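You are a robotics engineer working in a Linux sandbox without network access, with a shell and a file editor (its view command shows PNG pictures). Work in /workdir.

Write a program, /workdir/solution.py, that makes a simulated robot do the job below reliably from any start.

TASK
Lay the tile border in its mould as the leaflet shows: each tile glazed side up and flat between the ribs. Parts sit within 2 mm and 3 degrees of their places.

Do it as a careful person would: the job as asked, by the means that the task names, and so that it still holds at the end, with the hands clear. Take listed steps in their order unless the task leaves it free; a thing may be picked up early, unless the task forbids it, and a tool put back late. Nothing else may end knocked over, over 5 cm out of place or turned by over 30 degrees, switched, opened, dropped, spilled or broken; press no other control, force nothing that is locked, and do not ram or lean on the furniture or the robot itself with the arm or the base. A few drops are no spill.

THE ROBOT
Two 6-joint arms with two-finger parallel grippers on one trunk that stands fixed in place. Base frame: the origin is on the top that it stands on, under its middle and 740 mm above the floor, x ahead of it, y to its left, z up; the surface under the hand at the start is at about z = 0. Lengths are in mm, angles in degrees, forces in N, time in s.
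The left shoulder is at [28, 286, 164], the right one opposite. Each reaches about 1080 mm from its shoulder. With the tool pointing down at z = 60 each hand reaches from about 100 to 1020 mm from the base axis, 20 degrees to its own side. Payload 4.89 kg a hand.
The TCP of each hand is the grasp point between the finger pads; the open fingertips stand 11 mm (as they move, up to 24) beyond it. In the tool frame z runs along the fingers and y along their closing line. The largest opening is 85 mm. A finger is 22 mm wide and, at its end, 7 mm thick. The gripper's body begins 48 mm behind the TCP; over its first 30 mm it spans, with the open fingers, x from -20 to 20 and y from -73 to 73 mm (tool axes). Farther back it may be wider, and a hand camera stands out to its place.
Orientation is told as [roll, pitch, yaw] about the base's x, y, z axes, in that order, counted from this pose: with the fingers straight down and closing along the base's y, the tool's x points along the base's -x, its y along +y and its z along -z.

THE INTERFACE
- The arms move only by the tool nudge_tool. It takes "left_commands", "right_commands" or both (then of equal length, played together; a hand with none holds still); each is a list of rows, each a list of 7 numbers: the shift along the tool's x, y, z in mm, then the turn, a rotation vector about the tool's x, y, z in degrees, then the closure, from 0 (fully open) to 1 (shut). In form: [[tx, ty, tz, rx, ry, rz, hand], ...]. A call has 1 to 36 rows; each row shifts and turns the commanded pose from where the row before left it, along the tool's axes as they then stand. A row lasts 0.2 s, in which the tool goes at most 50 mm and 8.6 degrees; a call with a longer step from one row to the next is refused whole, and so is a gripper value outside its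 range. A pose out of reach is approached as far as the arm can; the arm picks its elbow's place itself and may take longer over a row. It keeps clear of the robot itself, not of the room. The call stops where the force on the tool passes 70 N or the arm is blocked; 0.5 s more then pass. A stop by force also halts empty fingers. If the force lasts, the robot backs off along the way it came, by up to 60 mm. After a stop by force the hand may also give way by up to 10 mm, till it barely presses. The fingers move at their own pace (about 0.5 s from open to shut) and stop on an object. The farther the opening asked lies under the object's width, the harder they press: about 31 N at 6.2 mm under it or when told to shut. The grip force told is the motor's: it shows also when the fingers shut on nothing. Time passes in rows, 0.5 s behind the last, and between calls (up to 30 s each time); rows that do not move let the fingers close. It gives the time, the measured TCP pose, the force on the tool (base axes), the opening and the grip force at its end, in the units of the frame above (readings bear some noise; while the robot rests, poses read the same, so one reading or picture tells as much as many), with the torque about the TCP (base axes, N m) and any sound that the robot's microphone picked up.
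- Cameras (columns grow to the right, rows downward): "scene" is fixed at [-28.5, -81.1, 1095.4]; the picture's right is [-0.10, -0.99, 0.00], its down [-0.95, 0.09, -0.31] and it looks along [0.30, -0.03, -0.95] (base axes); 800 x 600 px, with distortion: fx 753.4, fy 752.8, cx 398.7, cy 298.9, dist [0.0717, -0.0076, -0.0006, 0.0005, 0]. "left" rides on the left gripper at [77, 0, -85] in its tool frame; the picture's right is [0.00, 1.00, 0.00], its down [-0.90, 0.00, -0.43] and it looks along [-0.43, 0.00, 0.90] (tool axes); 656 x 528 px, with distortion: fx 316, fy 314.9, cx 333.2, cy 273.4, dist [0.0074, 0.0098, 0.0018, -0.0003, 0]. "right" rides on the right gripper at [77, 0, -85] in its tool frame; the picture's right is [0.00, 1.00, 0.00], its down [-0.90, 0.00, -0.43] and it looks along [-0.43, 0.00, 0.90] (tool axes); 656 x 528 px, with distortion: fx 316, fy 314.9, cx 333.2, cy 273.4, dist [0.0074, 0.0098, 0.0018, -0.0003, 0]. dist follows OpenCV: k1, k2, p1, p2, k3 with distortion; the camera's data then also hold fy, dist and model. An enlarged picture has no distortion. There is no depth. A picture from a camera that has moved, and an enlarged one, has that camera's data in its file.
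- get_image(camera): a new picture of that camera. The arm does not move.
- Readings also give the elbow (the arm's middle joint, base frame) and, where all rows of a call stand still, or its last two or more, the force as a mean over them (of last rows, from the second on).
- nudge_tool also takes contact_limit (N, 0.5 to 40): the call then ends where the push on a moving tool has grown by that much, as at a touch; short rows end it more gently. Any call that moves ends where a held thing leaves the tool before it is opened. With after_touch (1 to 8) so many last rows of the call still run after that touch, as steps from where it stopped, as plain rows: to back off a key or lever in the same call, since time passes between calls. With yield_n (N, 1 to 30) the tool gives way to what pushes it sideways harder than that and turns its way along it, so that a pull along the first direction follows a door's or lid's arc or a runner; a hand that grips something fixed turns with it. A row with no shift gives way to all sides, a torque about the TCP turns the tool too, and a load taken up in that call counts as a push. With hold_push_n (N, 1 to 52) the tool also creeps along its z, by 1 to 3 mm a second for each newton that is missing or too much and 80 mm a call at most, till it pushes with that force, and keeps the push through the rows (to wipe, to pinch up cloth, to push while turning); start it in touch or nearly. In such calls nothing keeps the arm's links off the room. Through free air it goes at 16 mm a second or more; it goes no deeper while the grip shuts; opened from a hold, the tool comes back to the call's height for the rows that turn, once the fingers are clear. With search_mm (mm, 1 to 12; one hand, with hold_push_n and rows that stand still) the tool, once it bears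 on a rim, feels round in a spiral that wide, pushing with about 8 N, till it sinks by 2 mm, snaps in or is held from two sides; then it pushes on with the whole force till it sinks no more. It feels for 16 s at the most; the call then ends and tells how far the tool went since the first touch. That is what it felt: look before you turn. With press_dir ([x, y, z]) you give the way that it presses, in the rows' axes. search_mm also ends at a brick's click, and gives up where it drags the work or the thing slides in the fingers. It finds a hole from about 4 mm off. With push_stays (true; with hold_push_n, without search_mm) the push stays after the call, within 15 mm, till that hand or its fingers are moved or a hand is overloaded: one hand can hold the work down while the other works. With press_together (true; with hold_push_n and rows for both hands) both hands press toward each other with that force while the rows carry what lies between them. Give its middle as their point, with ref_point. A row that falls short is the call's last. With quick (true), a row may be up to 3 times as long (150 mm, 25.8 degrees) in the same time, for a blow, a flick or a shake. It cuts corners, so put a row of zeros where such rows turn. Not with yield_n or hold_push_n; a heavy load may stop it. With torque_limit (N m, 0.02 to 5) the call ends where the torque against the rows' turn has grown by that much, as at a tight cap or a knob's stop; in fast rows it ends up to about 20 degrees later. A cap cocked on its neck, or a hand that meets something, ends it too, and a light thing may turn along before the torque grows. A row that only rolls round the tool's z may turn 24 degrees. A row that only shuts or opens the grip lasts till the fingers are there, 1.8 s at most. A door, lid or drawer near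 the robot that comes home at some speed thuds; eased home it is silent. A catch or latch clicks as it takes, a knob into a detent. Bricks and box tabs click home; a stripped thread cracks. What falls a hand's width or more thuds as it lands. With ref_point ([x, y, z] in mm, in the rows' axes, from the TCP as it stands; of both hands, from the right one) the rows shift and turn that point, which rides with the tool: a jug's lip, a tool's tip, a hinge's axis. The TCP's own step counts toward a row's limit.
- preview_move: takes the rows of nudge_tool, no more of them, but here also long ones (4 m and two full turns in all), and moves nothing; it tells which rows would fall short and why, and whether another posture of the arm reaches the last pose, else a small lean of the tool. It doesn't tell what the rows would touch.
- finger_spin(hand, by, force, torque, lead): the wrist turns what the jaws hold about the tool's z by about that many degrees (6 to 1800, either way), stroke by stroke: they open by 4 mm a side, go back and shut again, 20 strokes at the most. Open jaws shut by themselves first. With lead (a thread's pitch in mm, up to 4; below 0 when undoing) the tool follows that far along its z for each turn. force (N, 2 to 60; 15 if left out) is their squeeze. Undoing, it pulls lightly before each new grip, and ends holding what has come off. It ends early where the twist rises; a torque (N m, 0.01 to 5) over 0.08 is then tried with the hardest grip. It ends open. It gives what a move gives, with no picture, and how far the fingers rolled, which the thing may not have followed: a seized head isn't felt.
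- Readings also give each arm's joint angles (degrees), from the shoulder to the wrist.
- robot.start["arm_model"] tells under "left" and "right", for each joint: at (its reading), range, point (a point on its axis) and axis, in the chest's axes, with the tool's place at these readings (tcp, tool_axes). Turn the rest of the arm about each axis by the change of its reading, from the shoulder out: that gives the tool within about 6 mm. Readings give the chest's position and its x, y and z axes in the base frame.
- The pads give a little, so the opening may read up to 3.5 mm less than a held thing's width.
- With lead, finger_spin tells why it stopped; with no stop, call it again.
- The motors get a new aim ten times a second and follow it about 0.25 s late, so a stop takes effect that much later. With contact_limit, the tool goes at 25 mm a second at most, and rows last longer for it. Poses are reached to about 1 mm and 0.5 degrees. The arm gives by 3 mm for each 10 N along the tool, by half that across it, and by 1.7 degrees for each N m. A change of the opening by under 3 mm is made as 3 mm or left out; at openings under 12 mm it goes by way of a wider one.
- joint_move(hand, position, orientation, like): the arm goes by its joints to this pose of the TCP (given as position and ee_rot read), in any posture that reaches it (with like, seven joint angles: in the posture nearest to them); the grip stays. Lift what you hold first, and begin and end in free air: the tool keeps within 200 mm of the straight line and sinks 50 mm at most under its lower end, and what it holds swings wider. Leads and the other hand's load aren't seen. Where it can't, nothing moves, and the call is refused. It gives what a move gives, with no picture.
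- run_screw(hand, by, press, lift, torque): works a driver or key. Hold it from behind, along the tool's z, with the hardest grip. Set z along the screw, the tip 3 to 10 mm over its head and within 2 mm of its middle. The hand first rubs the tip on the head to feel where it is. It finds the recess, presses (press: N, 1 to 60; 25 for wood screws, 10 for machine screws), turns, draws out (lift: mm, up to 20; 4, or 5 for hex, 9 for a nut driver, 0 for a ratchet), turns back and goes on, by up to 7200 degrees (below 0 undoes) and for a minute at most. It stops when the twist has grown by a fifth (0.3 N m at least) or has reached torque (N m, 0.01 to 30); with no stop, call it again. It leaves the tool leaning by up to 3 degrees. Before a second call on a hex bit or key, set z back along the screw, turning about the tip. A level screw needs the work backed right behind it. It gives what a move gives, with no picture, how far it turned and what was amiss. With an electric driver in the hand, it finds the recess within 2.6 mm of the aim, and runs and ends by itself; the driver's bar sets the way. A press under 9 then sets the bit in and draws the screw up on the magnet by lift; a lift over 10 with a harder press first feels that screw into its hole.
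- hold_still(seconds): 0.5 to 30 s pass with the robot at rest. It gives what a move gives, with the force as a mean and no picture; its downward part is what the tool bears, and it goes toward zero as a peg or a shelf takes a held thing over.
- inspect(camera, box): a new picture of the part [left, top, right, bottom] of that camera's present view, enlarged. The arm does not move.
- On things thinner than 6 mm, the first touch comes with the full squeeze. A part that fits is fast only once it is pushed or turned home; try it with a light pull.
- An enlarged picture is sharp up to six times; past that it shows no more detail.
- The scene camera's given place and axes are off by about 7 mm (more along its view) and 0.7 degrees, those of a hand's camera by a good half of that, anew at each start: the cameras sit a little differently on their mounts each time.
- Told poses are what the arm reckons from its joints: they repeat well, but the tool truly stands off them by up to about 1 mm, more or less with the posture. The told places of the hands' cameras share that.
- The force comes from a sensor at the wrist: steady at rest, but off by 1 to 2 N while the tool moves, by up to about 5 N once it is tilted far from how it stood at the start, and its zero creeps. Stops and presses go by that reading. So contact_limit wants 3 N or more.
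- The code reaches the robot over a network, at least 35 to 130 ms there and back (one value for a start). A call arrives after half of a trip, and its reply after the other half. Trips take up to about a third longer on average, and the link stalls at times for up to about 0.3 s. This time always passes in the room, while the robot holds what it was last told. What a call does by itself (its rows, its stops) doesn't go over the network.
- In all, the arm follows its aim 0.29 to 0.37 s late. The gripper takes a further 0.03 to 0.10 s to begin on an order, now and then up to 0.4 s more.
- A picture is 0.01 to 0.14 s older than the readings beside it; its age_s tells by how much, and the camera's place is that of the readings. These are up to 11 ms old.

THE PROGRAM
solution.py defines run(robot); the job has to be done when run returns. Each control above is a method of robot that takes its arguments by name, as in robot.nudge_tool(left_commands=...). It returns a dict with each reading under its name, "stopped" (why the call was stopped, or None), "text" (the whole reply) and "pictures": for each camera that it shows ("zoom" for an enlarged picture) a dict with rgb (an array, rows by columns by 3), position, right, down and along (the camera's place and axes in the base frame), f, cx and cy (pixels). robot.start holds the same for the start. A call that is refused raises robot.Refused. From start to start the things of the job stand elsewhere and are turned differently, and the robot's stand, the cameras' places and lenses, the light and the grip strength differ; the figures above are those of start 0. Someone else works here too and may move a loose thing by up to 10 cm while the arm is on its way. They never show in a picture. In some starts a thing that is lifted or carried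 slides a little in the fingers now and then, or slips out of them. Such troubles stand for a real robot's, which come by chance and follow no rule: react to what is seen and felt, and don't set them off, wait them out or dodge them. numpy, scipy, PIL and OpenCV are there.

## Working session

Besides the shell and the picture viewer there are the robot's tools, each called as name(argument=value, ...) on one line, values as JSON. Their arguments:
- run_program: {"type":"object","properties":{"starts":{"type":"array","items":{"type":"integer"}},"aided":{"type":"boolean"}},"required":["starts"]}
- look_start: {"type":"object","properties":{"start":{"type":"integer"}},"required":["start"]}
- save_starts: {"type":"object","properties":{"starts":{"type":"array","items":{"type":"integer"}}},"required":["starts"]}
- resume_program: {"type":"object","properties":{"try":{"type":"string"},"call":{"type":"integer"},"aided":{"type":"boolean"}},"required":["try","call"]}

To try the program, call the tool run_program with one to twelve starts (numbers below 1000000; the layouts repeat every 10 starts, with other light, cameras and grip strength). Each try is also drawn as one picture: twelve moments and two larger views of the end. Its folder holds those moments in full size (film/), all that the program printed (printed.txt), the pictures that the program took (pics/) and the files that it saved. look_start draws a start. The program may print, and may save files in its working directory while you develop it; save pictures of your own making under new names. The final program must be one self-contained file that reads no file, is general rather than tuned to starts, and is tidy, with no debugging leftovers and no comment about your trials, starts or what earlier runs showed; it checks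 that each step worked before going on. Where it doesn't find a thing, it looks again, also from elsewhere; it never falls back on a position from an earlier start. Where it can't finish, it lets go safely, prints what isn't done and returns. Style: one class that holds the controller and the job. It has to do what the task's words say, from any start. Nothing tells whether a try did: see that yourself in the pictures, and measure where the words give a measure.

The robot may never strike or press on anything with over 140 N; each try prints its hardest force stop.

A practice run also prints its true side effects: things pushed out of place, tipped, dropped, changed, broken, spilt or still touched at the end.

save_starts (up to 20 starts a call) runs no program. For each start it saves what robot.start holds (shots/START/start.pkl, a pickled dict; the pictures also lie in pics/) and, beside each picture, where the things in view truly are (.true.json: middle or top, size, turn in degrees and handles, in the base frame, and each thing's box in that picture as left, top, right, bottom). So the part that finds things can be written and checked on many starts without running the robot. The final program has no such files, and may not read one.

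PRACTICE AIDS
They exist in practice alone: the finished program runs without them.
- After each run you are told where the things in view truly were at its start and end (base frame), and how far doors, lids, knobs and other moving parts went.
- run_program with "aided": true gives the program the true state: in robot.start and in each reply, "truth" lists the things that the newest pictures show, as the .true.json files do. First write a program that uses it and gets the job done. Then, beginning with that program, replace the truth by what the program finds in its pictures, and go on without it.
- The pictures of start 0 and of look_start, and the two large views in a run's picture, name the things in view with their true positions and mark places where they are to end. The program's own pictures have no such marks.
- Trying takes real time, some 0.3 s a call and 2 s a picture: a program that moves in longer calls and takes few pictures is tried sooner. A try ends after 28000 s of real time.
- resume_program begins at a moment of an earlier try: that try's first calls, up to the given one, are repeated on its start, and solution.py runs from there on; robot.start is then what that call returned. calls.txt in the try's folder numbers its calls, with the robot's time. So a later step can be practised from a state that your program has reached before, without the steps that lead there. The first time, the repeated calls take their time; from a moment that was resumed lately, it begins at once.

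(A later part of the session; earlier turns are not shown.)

View /workdir/my/a.png

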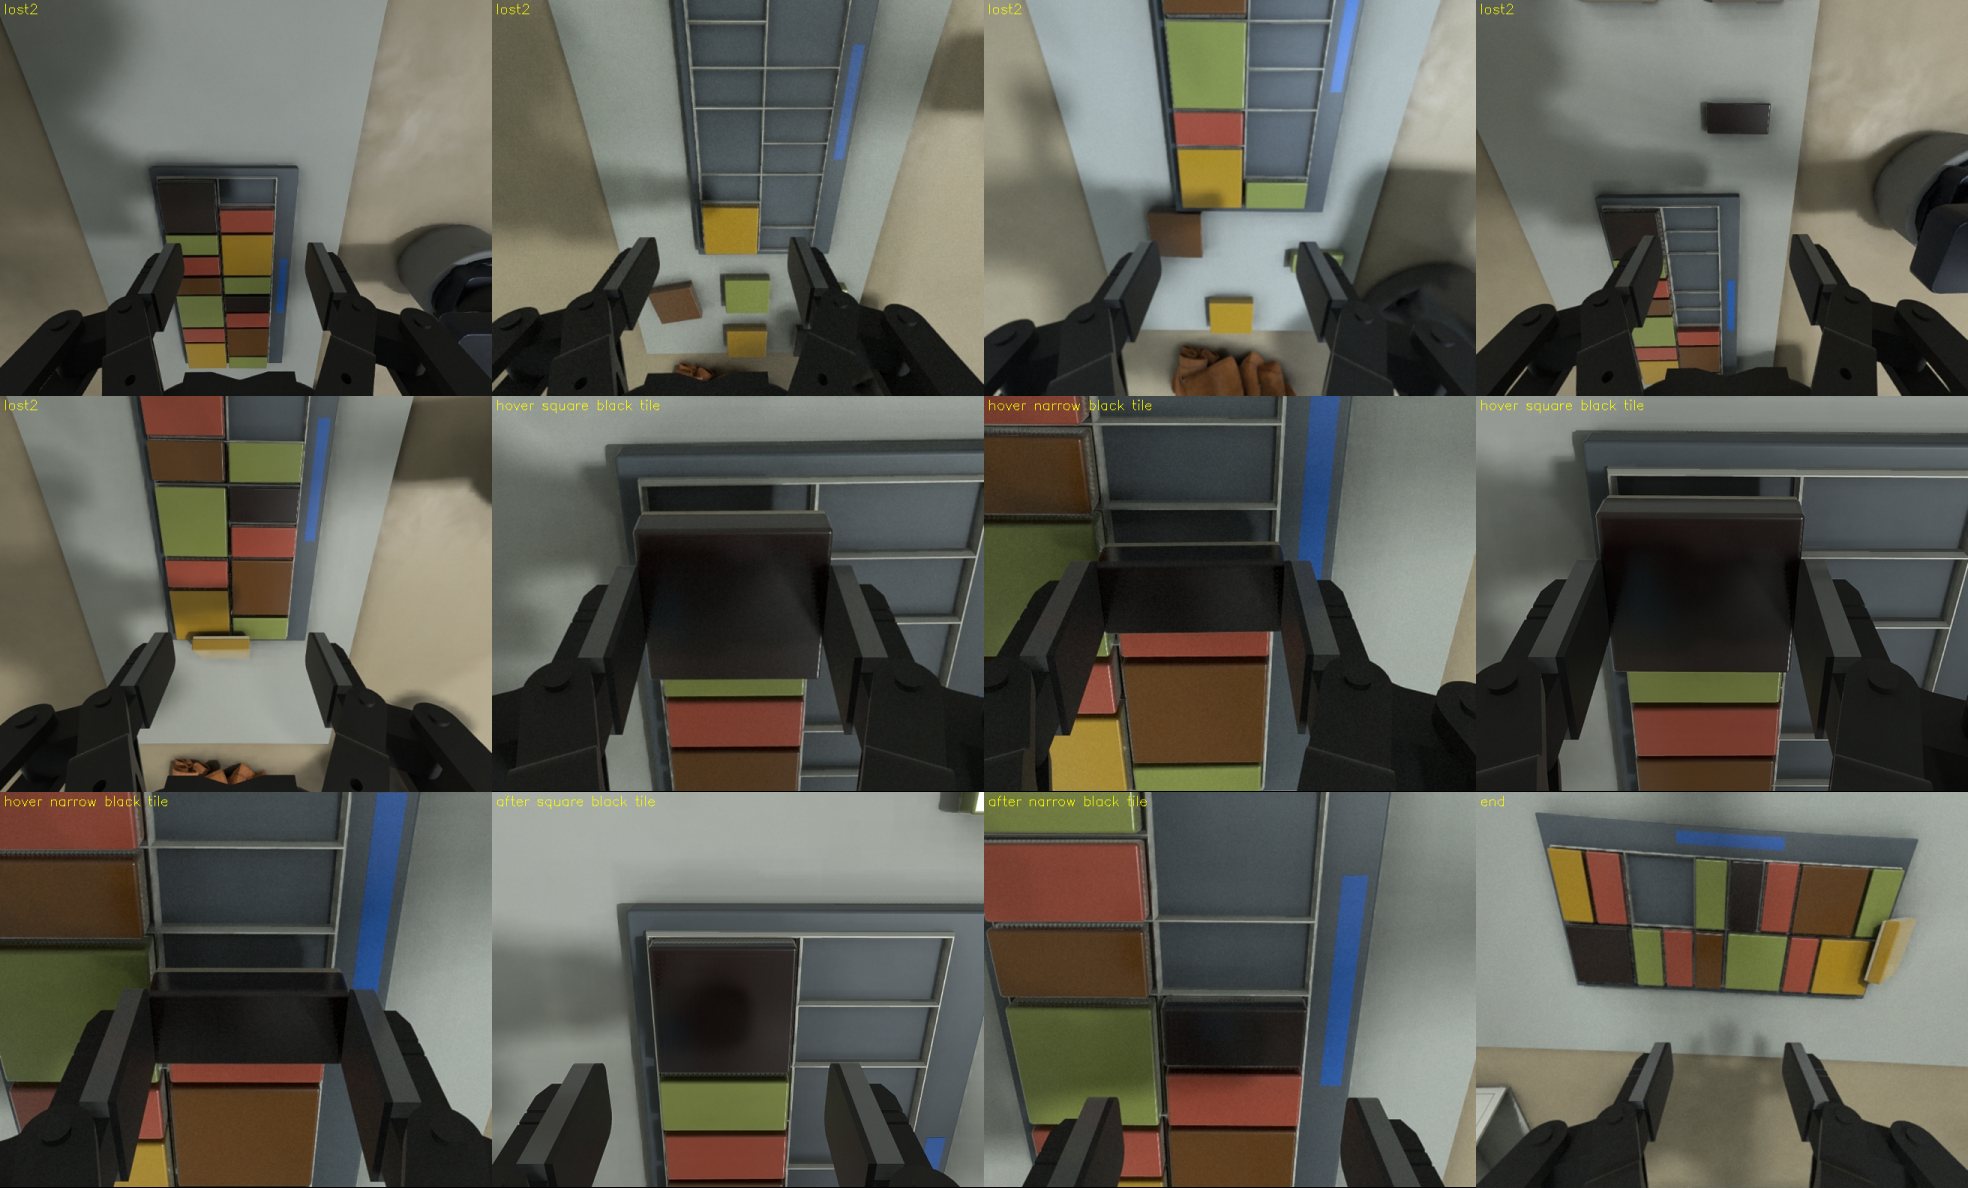

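```bash
cd /workdir && ls -la && cat solution.py && cat geo.py
```

```text
total 64
drwxr-xr-x  7 agent agent 4096 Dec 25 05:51 .
drwxr-xr-x 22 root  root  4096 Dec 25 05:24 ..
-rw-r--r--  1 agent agent 2840 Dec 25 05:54 base2.py
-rw-r--r--  1 agent agent 1764 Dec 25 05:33 base_dev.py
-rw-r--r--  1 agent agent 4142 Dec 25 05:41 geo.py
-rw-r--r--  1 agent agent  602 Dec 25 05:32 mont.py
drwxr-xr-x  2 agent agent 4096 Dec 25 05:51 my
drwxr-xr-x  2 agent agent 4096 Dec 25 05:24 pics
drwxr-xr-x 13 agent agent 4096 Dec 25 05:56 runs
drwxr-xr-x 22 agent agent 4096 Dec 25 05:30 shots
-rw-r--r--  1 agent agent  847 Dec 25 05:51 showlog.py
-rw-r--r--  1 agent agent 8453 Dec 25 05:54 solution.py
drwxr-xr-x  3 agent agent 4096 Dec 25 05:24 start0
import numpy as np, pickle, time
from scipy.spatial.transform import Rotation as Rot
R0=np.diag([-1.,1,-1])
def ori(yaw,lean=0): return Rot.from_euler('ZY',[yaw,lean],degrees=True).as_matrix()@R0
class C:
    def __init__(s,robot):
        s.r=robot; s.last=robot.start; s.grip={'left':0,'right':0}; s.log=[]; s.truth={}; s.err={h:np.eye(3) for h in s.grip}
        s.cmd={h:np.r_[robot.start[h+'_position'],0,0] for h in s.grip}
    def rows(s,h,way,step=40,turn=7.5,start=None):
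        a=s.cmd[h] if start is None else start; rows=[]
        for b in way:
            b=np.r_[b,np.zeros(5-len(b))]
            n=int(max(1,np.ceil(np.linalg.norm(b[:3]-a[:3])/step),np.ceil(np.linalg.norm(b[3:]-a[3:])/turn)))
            for i in range(n):
                p,q=a+(b-a)*i/n,a+(b-a)*(i+1)/n; Rp,Rq=ori(*p[3:])@(np.eye(3) if rows else s.err[h]),ori(*q[3:])
                rows.append([float(x) for x in (*(Rp.T@(q[:3]-p[:3])),*Rot.from_matrix(Rp.T@Rq).as_rotvec(degrees=True),s.grip[h])])
            a=b
        return rows,a
    def ok(s,h,way,verbose=False):
        t=s.r.preview_move(**{h+'_commands':s.rows(h,way,150,45)[0]})['text']
        if verbose: print(h,way,t)
        return 'every row is in reach' in t
    def go(s,h,way,opening=None,step=40,**kw):
        if opening is not None: s.grip[h]=1-opening/85
        rows,end=s.rows(h,way,step)
        for i in range(0,len(rows),36):
            s.last=s.r.nudge_tool(**{h+'_commands':rows[i:i+36]},**kw)
            if s.last['stopped']: break
        if s.last['stopped']:
            P=np.array(s.last[h+'_position'])
            if 'contact_limit' in kw: end=np.r_[end[:2],P[2],end[3:]]
            else: end=np.r_[P,s.last[h+'_ee_rot'][2],s.last[h+'_ee_rot'][1]]
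        s.show(h,f'{np.round(end,1)}')
        P=np.array(s.last[h+'_position']); Rm=Rot.from_euler('xyz',s.last[h+'_ee_rot'],degrees=True).as_matrix()@R0
        k=0.8 if s.last['stopped'] else 0.4
        R=ori(*end[3:])
        s.err[h]=Rot.from_rotvec(k*Rot.from_matrix(R.T@Rm).as_rotvec()).as_matrix()
        s.cmd[h]=end.copy(); s.cmd[h][:3]+=k*(P-end[:3])
        return s.last['stopped']
    def show(s,h,t):
        L=s.last; print(h,t,'->',L[h+'_position'],L[h+'_ee_rot'],'F',L[h+'_contact_force'],'op',L[h+'_opening'],L[h+'_grip_force'],(L['stopped'] or '')[:150],L['time_s'],[l for l in L['text'].split('\n') if 'sound' in l or 'hear' in l] or '')
    def pic(s,h,name,box=None):
        r=s.r.get_image(camera=h) if box is None else s.r.inspect(camera=h,box=box)
        q=dict(r['pictures'][h if box is None else 'zoom']); q['hand']=h; q['name']=name
        if h!='scene': q['tcp']=s.last[h+'_position']; q['rot']=s.last[h+'_ee_rot']; q['opening']=s.last[h+'_opening']
        q['truth']=r.get('truth')
        s.log.append(q); return q
    def dump(s): pickle.dump(s.log,open('log.pkl','wb'))
PAT=[(1,0,2,'yellow'),(1,2,1,'red'),(1,3,2,'green'),(1,5,1,'brown'),(1,6,1,'red'),(1,7,1,'green'),(1,8,2,'black'),
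(-1,0,1,'green'),(-1,1,2,'brown'),(-1,3,1,'red'),(-1,4,1,'black'),(-1,5,1,'green'),(-1,6,2,'yellow'),(-1,8,1,'red'),(-1,9,1,'yellow')]
def run(robot):
    c=C(robot)
    try: job(c)
    finally: c.dump()
def ext(o): return np.interp(o,[0,25,42.5,49,59,68.5,85],[23.9,23.9,22.2,21.2,19.3,16.8,11])
def job(c):
    park={'left':[400,330,330,0],'right':[400,-330,330,0]}
    for h in park: c.go(h,[np.r_[c.cmd[h][:2],340],park[h]])
    T=[]
    def upd(q):
        for t in q['truth']:
            if 'tile' not in t['name']: continue
            if not any(s['name']==t['name'] and np.linalg.norm(np.subtract(s['centre'],t['centre']))<3 for s in T):
                if len(T)>=15: print('NEW',t)
                T.append(t)
    c.go('right',[[390,-430,310,0,-25]]); c.pic('right','leaf'); c.pic('right','leafz',[40,80,400,370])
    for h in ('right','left'):
        sg=1 if h=='left' else -1
        c.go(h,[[330,sg*200,320,0,10]]); q=c.pic(h,'survey'); upd(q)
        M=[t for t in q['truth'] if 'mould' in t['name']][0]
        print([t for t in q['truth'] if 'leaf' in t['name']])
        x,y,_=M['centre']
        c.go(h,[[x+45,y,150,0]]); upd(c.pic(h,'cal'))
        c.go(h,[[x,y+40,100,90]]); c.pic(h,'cal')
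        c.go(h,[[x,y-40,100,-90]]); c.pic(h,'cal')
        c.go(h,[park[h]])
    a=np.radians(M['yaw']); U=np.array([np.cos(a),np.sin(a)]); V=np.array([-U[1],U[0]]); O=np.array(M['centre'][:2])+6*V
    cur=[None]; free=[]
    def use(h):
        if cur[0] and cur[0]!=h: g=cur[0]; c.go(g,[np.r_[c.cmd[g][:2],150,c.cmd[g][3:]],park[g]])
        cur[0]=h
    def inmould(t): 
        p=np.array(t['centre'][:2])-O; return abs(p@U)<135 and abs(p@V)<60
    done=[]
    for row,u0,w,col in PAT:
      name=('square ' if w==2 else 'narrow ')+col+' tile'
      for attempt in range(4):
        cands=sorted([t for t in T if t['name']==name and not any(np.linalg.norm(np.array(t['centre'][:2])-p)<5 for p in done)],key=lambda t:-np.hypot(t['centre'][0]-60,abs(t['centre'][1])-420))
        if not cands: print('NONE',name); break
        t=cands[0]; x,y,z=t['centre']
        if t['tilt']>15: print('TILTED',t); T.remove(t); continue
        h='left' if y>O[1] else 'right'
        use(h)
        per=90 if w==2 else 180
        yaw=(t['yaw']-(110-per))%per+(110-per)
        d=8 if row==1 else 5
        zg=z+6-d+21.2
        print('-----',name,t['centre'],t['yaw'],yaw)
        up=lambda z=95: np.r_[c.cmd[h][:2],max(z,c.cmd[h][2]),c.cmd[h][3:]]
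        if not c.ok(h,[up(),[x,y,95,yaw],[x,y,zg,yaw]]):
            plan=None
            spot=max(free,key=lambda p:np.hypot(p[0]-60,abs(p[1])-420)-2*abs(p[1]-y)*(p[1]*y<0))
            for lean in (15,-15,25,-25,35,-35,45,-45):
                for k in range(-2,3):
                    yw=(t['yaw']+45)%90-45+90*k
                    if abs(yw)>140: continue
                    wid=49 if w==2 or abs((yw-t['yaw']+90)%180-90)<45 else 23
                    R=ori(yw,lean); low=np.array([x,y,z-6+1.5+11*np.sin(np.radians(abs(lean)))])-R[:,2]*ext(wid)
                    way=[up(110),np.r_[low[:2],110,yw,lean],np.r_[low,yw,lean]]
                    if c.ok(h,way): plan=(way,wid,low,yw,lean); break
                if plan: break
            if not plan: print('SKIP'); break
            way,wid,low,yw,lean=plan; print('LEAN',yw,lean,wid)
            c.go(h,way[:2],opening=wid+18); c.pic(h,'leanpre '+name)
            c.go(h,way[2:],step=15); c.go(h,[c.cmd[h]],opening=wid-9)
            off=low[:2]-[x,y]
            lost=c.go(h,[np.r_[low[:2],low[2]+25,yw,lean],np.r_[spot+off,low[2]+25,yw,lean]],step=25)
            c.pic(h,'leanheld '+name,[170,200,498,464])
            if not lost: c.go(h,[np.r_[spot+off,low[2]-2,yw,lean]],step=4,contact_limit=4)
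            c.go(h,[c.cmd[h]],opening=wid+12); c.go(h,[up(110)])
            T.remove(t); upd(c.pic(h,'leanafter '+name)); continue
        c.go(h,[up(),[x,y,95,yaw]],opening=66)
        q=c.pic(h,'pre '+name,[170,130,498,394])
        if not any(s['name']==name and np.linalg.norm(np.subtract(s['centre'],t['centre']))<3 for s in q['truth']):
            print('MOVED'); T.remove(t); c.go(h,[up(200)]); upd(c.pic(h,'moved')); continue
        T.remove(t)
        if not inmould(t): free.append(np.array([x,y]))
        c.go(h,[[x,y,zg+10,yaw],[x,y,zg,yaw]],step=10)
        c.go(h,[[x,y,zg,yaw]],opening=40)
        zc=zg+29+15-z
        P=O+U*(u0+w/2-5)*26+V*row*26; ya=M['yaw']+180
        if c.go(h,[[x,y,zc,yaw],[*P,zc,ya]],step=30) or c.last[h+'_opening']<45:
            print('LOST'); c.pic(h,'lost'); c.go(h,[up(130)],opening=68); upd(c.pic(h,'lost2')); continue
        q=c.pic(h,'hover '+name,[170,200,498,464])
        held=[s for s in q['truth'] if s['name']==name and s['centre'][2]>35]
        if held:
            s=held[0]; rel=np.array(s['centre'])-c.last[h+'_position']; print('held',rel.round(1),s['yaw']-ya,s['tilt'],'exp z',round(z-zg,1))
            if np.linalg.norm(rel[:2])>1.7: print('SLID'); P2=P-rel[:2]
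            else: P2=P
        else: P2=P
        c.go(h,[[*P2,zc-8,ya],[*P2,zg+9+15-z,ya]],step=4,contact_limit=4)
        c.go(h,[c.cmd[h]],opening=57)
        c.go(h,[[*P,95,ya]],step=20)
        q=c.pic(h,'after '+name,[170,130,498,394]); done.append(P)
        print('want',P.round(1),[(t['centre'],t['yaw'],t['tilt'],t['foot_top_z']) for t in q['truth'] if t['name']==name and np.linalg.norm(t['centre'][:2]-P)<20])
        break
    c.go(cur[0],[[O[0]+45,O[1],150,0]]); c.pic(cur[0],'end')
    c.go(cur[0],[park[cur[0]]])
    print('\n'*1500)
import numpy as np, cv2, pickle
from scipy.spatial.transform import Rotation as Rot
from scipy.optimize import least_squares
from scipy.ndimage import map_coordinates, gaussian_filter1d
def cam(q,corr):
    R=np.stack([q['right'],q['down'],q['along']],1); U,_,V=np.linalg.svd(R); R=U@V
    return R@Rot.from_rotvec(corr[3:6],degrees=True).as_matrix(), q['position']+R@corr[:3]
def proj(q,corr,P):
    R,p=cam(q,corr); c=(P-p)@R; x=c[...,0]/c[...,2]; y=c[...,1]/c[...,2]
    if 'dist' in q:
        k1,k2,p1,p2,k3=q['dist']; r=x*x+y*y; s=1+k1*r+k2*r*r
        x,y=x*s+2*p1*x*y+p2*(r+2*x*x),y*s+p1*(r+2*y*y)+2*p2*x*y
    return np.stack([q['f']*x+q['cx'],q.get('fy',q['f'])*y+q['cy']],-1)
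FAR=[0,2,3,5,6,7,8,10]; NEAR=[0,1,3,4,5,6,8,9,10]
def ribs(pitch,rp):
    P=[];T=[]
    for k,B in ((1,FAR),(-1,NEAR)):
        for b in B:
            for t in np.linspace(6,46,8): P.append([(b-5)*pitch,k*t]);T.append([0,1])
    for v in (-1,0,1):
        for u in range(10):
            for t in (0.25,0.42,0.58,0.75): P.append([(u-5+t)*pitch,v*rp]);T.append([1,0])
    return np.array(P),np.array(T,float)
def world(m,P,z):
    a=np.radians(m[3]); c,s=np.cos(a),np.sin(a)
    return np.stack([m[0]+c*P[:,0]-s*P[:,1],m[1]+s*P[:,0]+c*P[:,1],m[2]+z+0*P[:,0]],1)
def sil(q,corr,m,g):
    pitch,rp,wb,wt,h=g[:5]
    P,T=ribs(pitch,rp); N=T[:,::-1]*[1,-1]
    c=proj(q,corr,world(m,P,h/2)); t=proj(q,corr,world(m,P+T,h/2))-c; t/=np.linalg.norm(t,axis=1)[:,None]; n=t[:,::-1]*[1,-1]
    V=np.stack([proj(q,corr,world(m,P+N*a,z)) for a,z in ((wb,0),(-wb,0),(wt,h),(-wt,h))])
    d=((V-c)*n).sum(-1); i=np.arange(len(P))
    return V[d.argmin(0),i],V[d.argmax(0),i],n,t
def prof(img,c,n,t,s):
    out=0
    for k in (-2,-1,0,1,2):
        p=c[:,None]+n[:,None]*s[None,:,None]+t[:,None]*k*1.5
        out=out+map_coordinates(img,[p[...,1],p[...,0]],order=1,mode='nearest')
    return out/5
def visible(q,p):
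    # rough finger mask in normalised coords
    x=(p[:,0]-q['cx'])/q['f']; y=(p[:,1]-q['cy'])/q['f']
    return (p[:,0]>8)&(p[:,0]<648)&(p[:,1]>8)&(p[:,1]<519)&((y<0.12)|((abs(x-0.03)<0.28)&(y<0.55)))
def measure(q,corr,m,g,rng):
    img=q['rgb'].astype(float).mean(2)
    a,b,n,t=sil(q,corr,m,g); s=np.arange(-rng-3,rng+3.01,0.25)
    da=gaussian_filter1d(prof(img,a,n,t,s),3,axis=1,order=1); db=-gaussian_filter1d(prof(img,b,n,t,s),3,axis=1,order=1)
    sc=np.minimum(da,db)+0.5*(da+db); sc[:,:12]=0; sc[:,-12:]=0
    k=sc.argmax(1); i=np.arange(len(k))
    if rng<4:
        da[:,:12]=0;db[:,:12]=0;da[:,-12:]=0;db[:,-12:]=0
        ka,kb=da.argmax(1),db.argmax(1)
    else: ka=kb=k
    ok=visible(q,a)&(np.minimum(da[i,ka],db[i,kb])>1)
    return a+n*s[ka][:,None],b+n*s[kb][:,None],n,ok
if __name__=='__main__':
    L=pickle.load(open('runs/003_start0/log.pkl','rb'))
    g=np.array([26,52,1.1,0.25,3.]); m=np.array([249,14,20,-91.]); corr=np.zeros(6)
    def res(q,corr,m,g,M):
        a,b,n,t=sil(q,corr,m,g); return np.r_[((a-M[0])*M[2]).sum(1)[M[3]],((b-M[1])*M[2]).sum(1)[M[3]]]*130/q['f']
    for it,rng in enumerate((25,12,6,5,3,2)):
        Q=[q for q in L if it>1 or q['name']=='full']
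        Ms=[measure(q,corr,m,g,rng if rng<4 else rng*q['f']/316) for q in Q]
        def f(x):
            gg=x[10:15] if it>3 else g
            return np.concatenate([res(q,x[:6],x[6:10],gg,M) for q,M in zip(Q,Ms)]+[(x[10:15]-g)*0.01])
        r=least_squares(f,np.r_[corr,m,g],loss='soft_l1',f_scale=0.3); corr,m,g=r.x[:6],r.x[6:10],r.x[10:15]
        print(it,corr.round(2),m.round(2),g.round(3),np.sqrt(np.mean(r.fun**2)).round(3))
    for q,M in zip(Q,Ms):
        r=least_squares(lambda x:res(q,corr,x,g,M),m,loss='soft_l1',f_scale=0.2)
        print(q['name'],q['tcp'],q['rot'][2],M[3].sum(),(r.x-m).round(2),np.median(abs(r.fun)).round(3))
    pickle.dump((corr,m,g),open('my/cal0.pkl','wb'))
    # per view free pose, common geometry
    def f(x): return np.concatenate([res(q,corr,x[5+4*i:9+4*i],np.r_[26,x[1:5]],M) for i,(q,M) in enumerate(zip(Q,Ms)) if q['name']!='full']+[(x[5:]-np.tile(m,len(Q)))*0.01,[x[0]-26]])
    r=least_squares(f,np.r_[g,np.tile(m,len(Q))],loss='soft_l1',f_scale=0.1); print(r.x[:5],r.x[5:].reshape(-1,4).round(2))
```

```bash
cd /workdir && cat showlog.py mont.py && ls runs runs/006_start1 shots/0 shots/0/pics && cat shots/0/pics/000_scene.true.json | head -80
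```

```text
import sys,pickle,numpy as np,cv2
from PIL import Image
def show(qs,out,cols=3,scale=1):
    ims=[]
    for q in qs:
        im=np.ascontiguousarray(q['rgb']).copy(); cv2.putText(im,q['name'],(5,18),0,0.6,(255,255,0),1); ims.append(cv2.resize(im,None,fx=scale,fy=scale,interpolation=cv2.INTER_AREA))
    w=max(i.shape[1] for i in ims);h=max(i.shape[0] for i in ims)
    W=np.zeros((h*((len(ims)+cols-1)//cols),w*cols,3),np.uint8)
    for k,i in enumerate(ims): W[(k//cols)*h:(k//cols)*h+i.shape[0],(k%cols)*w:(k%cols)*w+i.shape[1]]=i
    Image.fromarray(W).save(out)
if __name__=='__main__':
    L=pickle.load(open(sys.argv[1]+'/log.pkl','rb'))
    qs=[q for q in L if any(q['name'].startswith(p) for p in sys.argv[3].split(','))]
    if len(sys.argv)>6: qs=eval('qs['+sys.argv[6]+']')
    show(qs,sys.argv[2],int(sys.argv[4]),float(sys.argv[5]))
import sys
from PIL import Image
def mont(out,files,cols=2,rot=False,scale=1):
    ims=[Image.open(f).convert('RGB') for f in files]
    if rot: ims=[i.rotate(180) for i in ims]
    if scale!=1: ims=[i.resize((int(i.width*scale),int(i.height*scale)),Image.LANCZOS) for i in ims]
    w=max(i.width for i in ims);h=max(i.height for i in ims)
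    W=Image.new('RGB',(w*cols,h*((len(ims)+cols-1)//cols)))
    for k,i in enumerate(ims): W.paste(i,((k%cols)*w,(k//cols)*h))
    W.save(out)
if __name__=='__main__':
    mont(sys.argv[1],sys.argv[5:],int(sys.argv[2]),bool(int(sys.argv[3])),float(sys.argv[4]))
runs:
002_start0
003_start0
004_start0
005_start0
005_start10
006_start1
006_start2
006_start3
006_start5
006_start7
006_start9

runs/006_start1:
calls.txt
film
film.png
log.pkl
pics
printed.txt
solution.py

shots/0:
pics
start.pkl

shots/0/pics:
000_left.json
000_left.png
000_left.true.json
000_right.json
000_right.png
000_right.true.json
000_scene.json
000_scene.png
000_scene.true.json
{"time_s": 0.0, "things": [{"name": "mosaic mould", "centre": [243.0, 14.0, 16.0], "size": [276.0, 132.0, 14.0], "yaw": -91.0, "tilt": 0, "foot_top_z": [9.0, 23.0], "box": [231, 301, 423, 405]}, {"name": "square yellow tile", "centre": [348.0, 288.0, 15.0], "size": [49.0, 49.0, 12.0], "yaw": -91.0, "tilt": 0, "foot_top_z": [9.0, 21.0], "box": [121, 286, 157, 321]}, {"name": "narrow red tile", "centre": [256.0, -221.0, 15.0], "size": [23.0, 49.0, 12.0], "yaw": -91.0, "tilt": 0, "foot_top_z": [9.0, 21.0], "box": [472, 311, 493, 345]}, {"name": "square green tile", "centre": [262.0, 209.0, 15.0], "size": [49.0, 49.0, 12.0], "yaw": -91.0, "tilt": 0, "foot_top_z": [9.0, 21.0], "box": [175, 335, 211, 371]}, {"name": "narrow brown tile", "centre": [342.0, -167.0, 15.0], "size": [23.0, 49.0, 12.0], "yaw": -91.0, "tilt": 0, "foot_top_z": [9.0, 21.0], "box": [431, 261, 449, 294]}, {"name": "narrow red tile", "centre": [170.0, -275.0, 15.0], "size": [23.0, 49.0, 12.0], "yaw": -91.0, "tilt": 0, "foot_top_z": [9.0, 21.0], "box": [517, 363, 538, 399]}, {"name": "narrow green tile", "centre": [172.0, -165.0, 15.0], "size": [23.0, 49.0, 12.0], "yaw":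 -91.0, "tilt": 0, "foot_top_z": [9.0, 21.0], "box": [442, 369, 462, 405]}, {"name": "square black tile", "centre": [192.0, 297.0, 15.0], "size": [49.0, 49.0, 12.0], "yaw": 167.0, "tilt": 0, "foot_top_z": [9.0, 21.0], "box": [110, 387, 154, 426]}, {"name": "narrow green tile", "centre": [168.0, 219.0, 15.0], "size": [23.0, 49.0, 12.0], "yaw": -41.0, "tilt": 0, "foot_top_z": [9.0, 21.0], "box": [168, 401, 206, 434]}, {"name": "square brown tile", "centre": [347.0, 208.0, 15.0], "size": [49.0, 49.0, 12.0], "yaw": -91.0, "tilt": 0, "foot_top_z": [9.0, 21.0], "box": [176, 281, 210, 317]}, {"name": "narrow red tile", "centre": [340.0, -277.0, 15.0], "size": [23.0, 49.0, 12.0], "yaw": -91.0, "tilt": 0, "foot_top_z": [9.0, 21.0], "box": [501, 255, 522, 288]}, {"name": "narrow black tile", "centre": [171.0, -220.0, 15.0], "size": [23.0, 49.0, 12.0], "yaw": -91.0, "tilt": 0, "foot_top_z": [9.0, 21.0], "box": [480, 366, 500, 402]}, {"name": "narrow green tile", "centre": [245.0, -154.0, 15.0], "size": [23.0, 49.0, 12.0], "yaw": 75.0, "tilt": 0, "foot_top_z": [9.0, 21.0], "box": [428, 322, 448, 357]}, {"name": "square yellow tile", "centre": [263.0, 289.0, 15.0], "size": [49.0, 49.0, 12.0], "yaw": -91.0, "tilt": 0, "foot_top_z": [9.0, 21.0], "box": [120, 340, 157, 376]}, {"name": "narrow red tile", "centre": [341.0, -222.0, 15.0], "size": [23.0, 49.0, 12.0], "yaw": -91.0, "tilt": 0, "foot_top_z": [9.0, 21.0], "box": [466, 258, 485, 292]}, {"name": "narrow yellow tile", "centre": [255.0, -276.0, 15.0], "size": [23.0, 49.0, 12.0], "yaw": -91.0, "tilt": 0, "foot_top_z": [9.0, 21.0], "box": [509, 308, 530, 342]}]}
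```

```bash
cd /workdir && python3 showlog.py runs/006_start1 my/a.png leaf,survey,cal 4 0.75 && python3 - <<'E'
import json,glob
for s in range(10):
    T={}
    for f in glob.glob(f'shots/{s}/pics/*.true.json'):
        for t in json.load(open(f))['things']:
            T[(t['name'],tuple(t['centre']))]=t
    print('---',s)
    for k in sorted(T,key=lambda k:(k[1][1]>0,k[1][0])):
        t=T[k]; print('  ',t['name'][:22].ljust(22),t['centre'],t['yaw'],t['size'] if 'tile' not in t['name'] else '')
E
```

```text
--- 0
   narrow red tile        [170.0, -275.0, 15.0] -91.0 
   narrow black tile      [171.0, -220.0, 15.0] -91.0 
   narrow green tile      [172.0, -165.0, 15.0] -91.0 
   narrow green tile      [245.0, -154.0, 15.0] 75.0 
   narrow yellow tile     [255.0, -276.0, 15.0] -91.0 
   narrow red tile        [256.0, -221.0, 15.0] -91.0 
   narrow red tile        [340.0, -277.0, 15.0] -91.0 
   narrow red tile        [341.0, -222.0, 15.0] -91.0 
   narrow brown tile      [342.0, -167.0, 15.0] -91.0 
   narrow green tile      [168.0, 219.0, 15.0] -41.0 
   square black tile      [192.0, 297.0, 15.0] 167.0 
   mosaic mould           [243.0, 14.0, 16.0] -91.0 [276.0, 132.0, 14.0]
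   square green tile      [262.0, 209.0, 15.0] -91.0 
   square yellow tile     [263.0, 289.0, 15.0] -91.0 
   square brown tile      [347.0, 208.0, 15.0] -91.0 
   square yellow tile     [348.0, 288.0, 15.0] -91.0 
--- 1
   narrow red tile        [165.0, -275.0, 15.0] -92.0 
   narrow black tile      [167.0, -220.0, 15.0] -92.0 
   narrow green tile      [169.0, -165.0, 15.0] -92.0 
   narrow yellow tile     [250.0, -277.0, 15.0] -92.0 
   narrow red tile        [252.0, -222.0, 15.0] -92.0 
   narrow green tile      [254.0, -167.0, 15.0] -92.0 
   narrow red tile        [335.0, -280.0, 15.0] -92.0 
   narrow red tile        [337.0, -225.0, 15.0] -92.0 
   narrow brown tile      [351.0, -164.0, 15.0] 179.0 
   leaflet                [550.0, -428.0, 133.0] -85.0 [420.0, 193.0, 265.0]
   square black tile      [184.0, 290.0, 15.0] -92.0 
   mosaic mould           [244.0, 13.0, 16.0] -92.0 [276.0, 132.0, 14.0]
   square green tile      [266.0, 207.0, 15.0] -92.0 
   square yellow tile     [268.0, 287.0, 15.0] -92.0 
   square brown tile      [351.0, 205.0, 15.0] -92.0 
   square yellow tile     [353.0, 285.0, 15.0] -92.0 
--- 2
   narrow green tile      [191.0, -156.0, 15.0] -89.0 
   narrow black tile      [192.0, -211.0, 15.0] -89.0 
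   narrow red tile        [194.0, -266.0, 15.0] -89.0 
   narrow green tile      [276.0, -154.0, 15.0] -89.0 
   narrow red tile        [277.0, -209.0, 15.0] -89.0 
   narrow yellow tile     [279.0, -264.0, 15.0] -89.0 
   narrow red tile        [362.0, -206.0, 15.0] -89.0 
   narrow red tile        [364.0, -261.0, 15.0] -89.0 
   narrow brown tile      [375.0, -140.0, 15.0] 21.0 
   square black tile      [179.0, 299.0, 15.0] -89.0 
   narrow green tile      [181.0, 219.0, 15.0] -89.0 
   mosaic mould           [255.0, 26.0, 16.0] -89.0 [276.0, 132.0, 14.0]
   square yellow tile     [264.0, 301.0, 15.0] -89.0 
   square green tile      [266.0, 221.0, 15.0] -89.0 
   square brown tile      [347.0, 236.0, 15.0] 103.0 
   square yellow tile     [358.0, 318.0, 15.0] -154.0 
--- 3
   narrow red tile        [165.0, -267.0, 15.0] -92.0 
   narrow black tile      [167.0, -212.0, 15.0] -92.0 
   narrow green tile      [169.0, -157.0, 15.0] -92.0 
   narrow yellow tile     [250.0, -271.0, 15.0] -92.0 
   narrow red tile        [252.0, -216.0, 15.0] -92.0 
   narrow green tile      [254.0, -161.0, 15.0] -92.0 
   narrow red tile        [323.0, -205.0, 15.0] 74.0 
   narrow red tile        [335.0, -274.0, 15.0] -92.0 
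   narrow brown tile      [339.0, -164.0, 15.0] -92.0 
   narrow green tile      [169.0, 217.0, 15.0] -84.0 
   square black tile      [188.0, 297.0, 15.0] -92.0 
   mosaic mould           [246.0, 20.0, 16.0] -92.0 [276.0, 132.0, 14.0]
   square green tile      [270.0, 214.0, 15.0] -92.0 
   square yellow tile     [273.0, 294.0, 15.0] -92.0 
   square yellow tile     [344.0, 295.0, 15.0] -141.0 
   square brown tile      [355.0, 210.0, 15.0] -92.0 
--- 4
   narrow red tile        [165.0, -274.0, 15.0] -91.0 
   narrow black tile      [166.0, -219.0, 15.0] -91.0 
   narrow green tile      [167.0, -164.0, 15.0] -91.0 
   narrow yellow tile     [250.0, -276.0, 15.0] -91.0 
   narrow red tile        [251.0, -221.0, 15.0] -91.0 
   narrow green tile      [252.0, -166.0, 15.0] -91.0 
   narrow red tile        [335.0, -278.0, 15.0] -91.0 
   narrow brown tile      [337.0, -168.0, 15.0] -91.0 
   narrow red tile        [346.0, -223.0, 15.0] -132.0 
   narrow green tile      [174.0, 210.0, 15.0] -91.0 
   square black tile      [176.0, 290.0, 15.0] -91.0 
   mosaic mould           [239.0, 14.0, 16.0] -91.0 [276.0, 132.0, 14.0]
   square green tile      [255.0, 201.0, 15.0] -40.0 
   square yellow tile     [261.0, 289.0, 15.0] -91.0 
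   square brown tile      [344.0, 207.0, 15.0] -91.0 
   square yellow tile     [346.0, 287.0, 15.0] -91.0 
--- 5
   narrow red tile        [170.0, -160.0, 15.0] -93.0 
   narrow black tile      [173.0, -105.0, 15.0] -93.0 
   narrow green tile      [176.0, -50.0, 15.0] -93.0 
   narrow yellow tile     [255.0, -165.0, 15.0] -93.0 
   narrow red tile        [258.0, -110.0, 15.0] -93.0 
   narrow green tile      [261.0, -55.0, 15.0] -93.0 
   narrow red tile        [340.0, -170.0, 15.0] -93.0 
   narrow red tile        [343.0, -115.0, 15.0] -93.0 
   narrow brown tile      [346.0, -60.0, 15.0] -93.0 
   narrow green tile      [198.0, 324.0, 15.0] -93.0 
   square black tile      [203.0, 404.0, 15.0] -93.0 
   mosaic mould           [256.0, 125.0, 16.0] -93.0 [276.0, 132.0, 14.0]
   square green tile      [283.0, 319.0, 15.0] -93.0 
   square yellow tile     [288.0, 399.0, 15.0] -93.0 
   square yellow tile     [362.0, 386.0, 15.0] 41.0 
   square brown tile      [368.0, 314.0, 15.0] -93.0 
--- 6
   narrow red tile        [183.0, -269.0, 15.0] -90.0 
   narrow green tile      [183.0, -159.0, 15.0] -90.0 
   narrow black tile      [183.0, -214.0, 15.0] -90.0 
   narrow red tile        [268.0, -215.0, 15.0] -90.0 
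   narrow green tile      [268.0, -160.0, 15.0] -90.0 
   narrow yellow tile     [268.0, -270.0, 15.0] -90.0 
   narrow brown tile      [353.0, -160.0, 15.0] -90.0 
   narrow red tile        [353.0, -270.0, 15.0] -90.0 
   narrow red tile        [353.0, -215.0, 15.0] -90.0 
   narrow green tile      [184.0, 216.0, 15.0] -90.0 
   square black tile      [197.0, 300.0, 15.0] 153.0 
   mosaic mould           [253.0, 20.0, 16.0] -90.0 [276.0, 132.0, 14.0]
   square green tile      [253.0, 213.0, 15.0] -84.0 
   square yellow tile     [269.0, 295.0, 15.0] -90.0 
   square yellow tile     [354.0, 295.0, 15.0] -90.0 
   square brown tile      [354.0, 215.0, 15.0] -90.0 
--- 7
   narrow red tile        [161.0, -264.0, 15.0] -93.0 
   narrow black tile      [164.0, -209.0, 15.0] -93.0 
   narrow green tile      [167.0, -154.0, 15.0] -93.0 
   narrow yellow tile     [246.0, -269.0, 15.0] -93.0 
   narrow green tile      [252.0, -159.0, 15.0] -93.0 
   narrow red tile        [263.0, -230.0, 15.0] -86.0 
   narrow red tile        [330.0, -273.0, 15.0] -93.0 
   narrow red tile        [334.0, -218.0, 15.0] -93.0 
   narrow brown tile      [337.0, -163.0, 15.0] -93.0 
   leaflet                [537.0, -462.0, 133.0] -91.0 [420.0, 193.0, 265.0]
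   square black tile      [204.0, 276.0, 15.0] 21.0 
   mosaic mould           [246.0, 22.0, 16.0] -93.0 [276.0, 132.0, 14.0]
   square green tile      [273.0, 216.0, 15.0] -93.0 
   square yellow tile     [277.0, 296.0, 15.0] -93.0 
   square yellow tile     [362.0, 291.0, 15.0] -93.0 
   square brown tile      [376.0, 225.0, 15.0] 176.0 
--- 8
   narrow red tile        [164.0, -268.0, 15.0] -93.0 
   narrow black tile      [167.0, -213.0, 15.0] -93.0 
   narrow green tile      [169.0, -158.0, 15.0] -93.0 
   narrow yellow tile     [249.0, -272.0, 15.0] -93.0 
   narrow red tile        [252.0, -217.0, 15.0] -93.0 
   narrow green tile      [254.0, -162.0, 15.0] -93.0 
   narrow red tile        [334.0, -276.0, 15.0] -93.0 
   narrow red tile        [336.0, -221.0, 15.0] -93.0 
   narrow brown tile      [339.0, -166.0, 15.0] -93.0 
   square black tile      [179.0, 312.0, 15.0] 34.0 
   narrow green tile      [187.0, 217.0, 15.0] -93.0 
   mosaic mould           [247.0, 19.0, 16.0] -93.0 [276.0, 132.0, 14.0]
   square green tile      [272.0, 213.0, 15.0] -93.0 
   square yellow tile     [276.0, 293.0, 15.0] -93.0 
   square brown tile      [357.0, 208.0, 15.0] -93.0 
   square yellow tile     [361.0, 288.0, 15.0] -93.0 
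--- 9
   narrow green tile      [189.0, -203.0, 15.0] -88.0 
   narrow black tile      [191.0, -258.0, 15.0] -88.0 
   narrow red tile        [193.0, -313.0, 15.0] -88.0 
   mosaic mould           [251.0, -21.0, 16.0] -88.0 [276.0, 132.0, 14.0]
   narrow green tile      [274.0, -200.0, 15.0] -88.0 
   narrow red tile        [276.0, -255.0, 15.0] -88.0 
   narrow yellow tile     [278.0, -310.0, 15.0] -88.0 
   narrow brown tile      [359.0, -197.0, 15.0] -88.0 
   narrow red tile        [361.0, -252.0, 15.0] -88.0 
   narrow red tile        [363.0, -307.0, 15.0] -88.0 
   narrow green tile      [163.0, 159.0, 15.0] 62.0 
   square black tile      [171.0, 251.0, 15.0] -88.0 
   square yellow tile     [256.0, 255.0, 15.0] -88.0 
   square green tile      [259.0, 175.0, 15.0] -88.0 
   square yellow tile     [341.0, 258.0, 15.0] -88.0 
   square brown tile      [358.0, 183.0, 15.0] -125.0 
```

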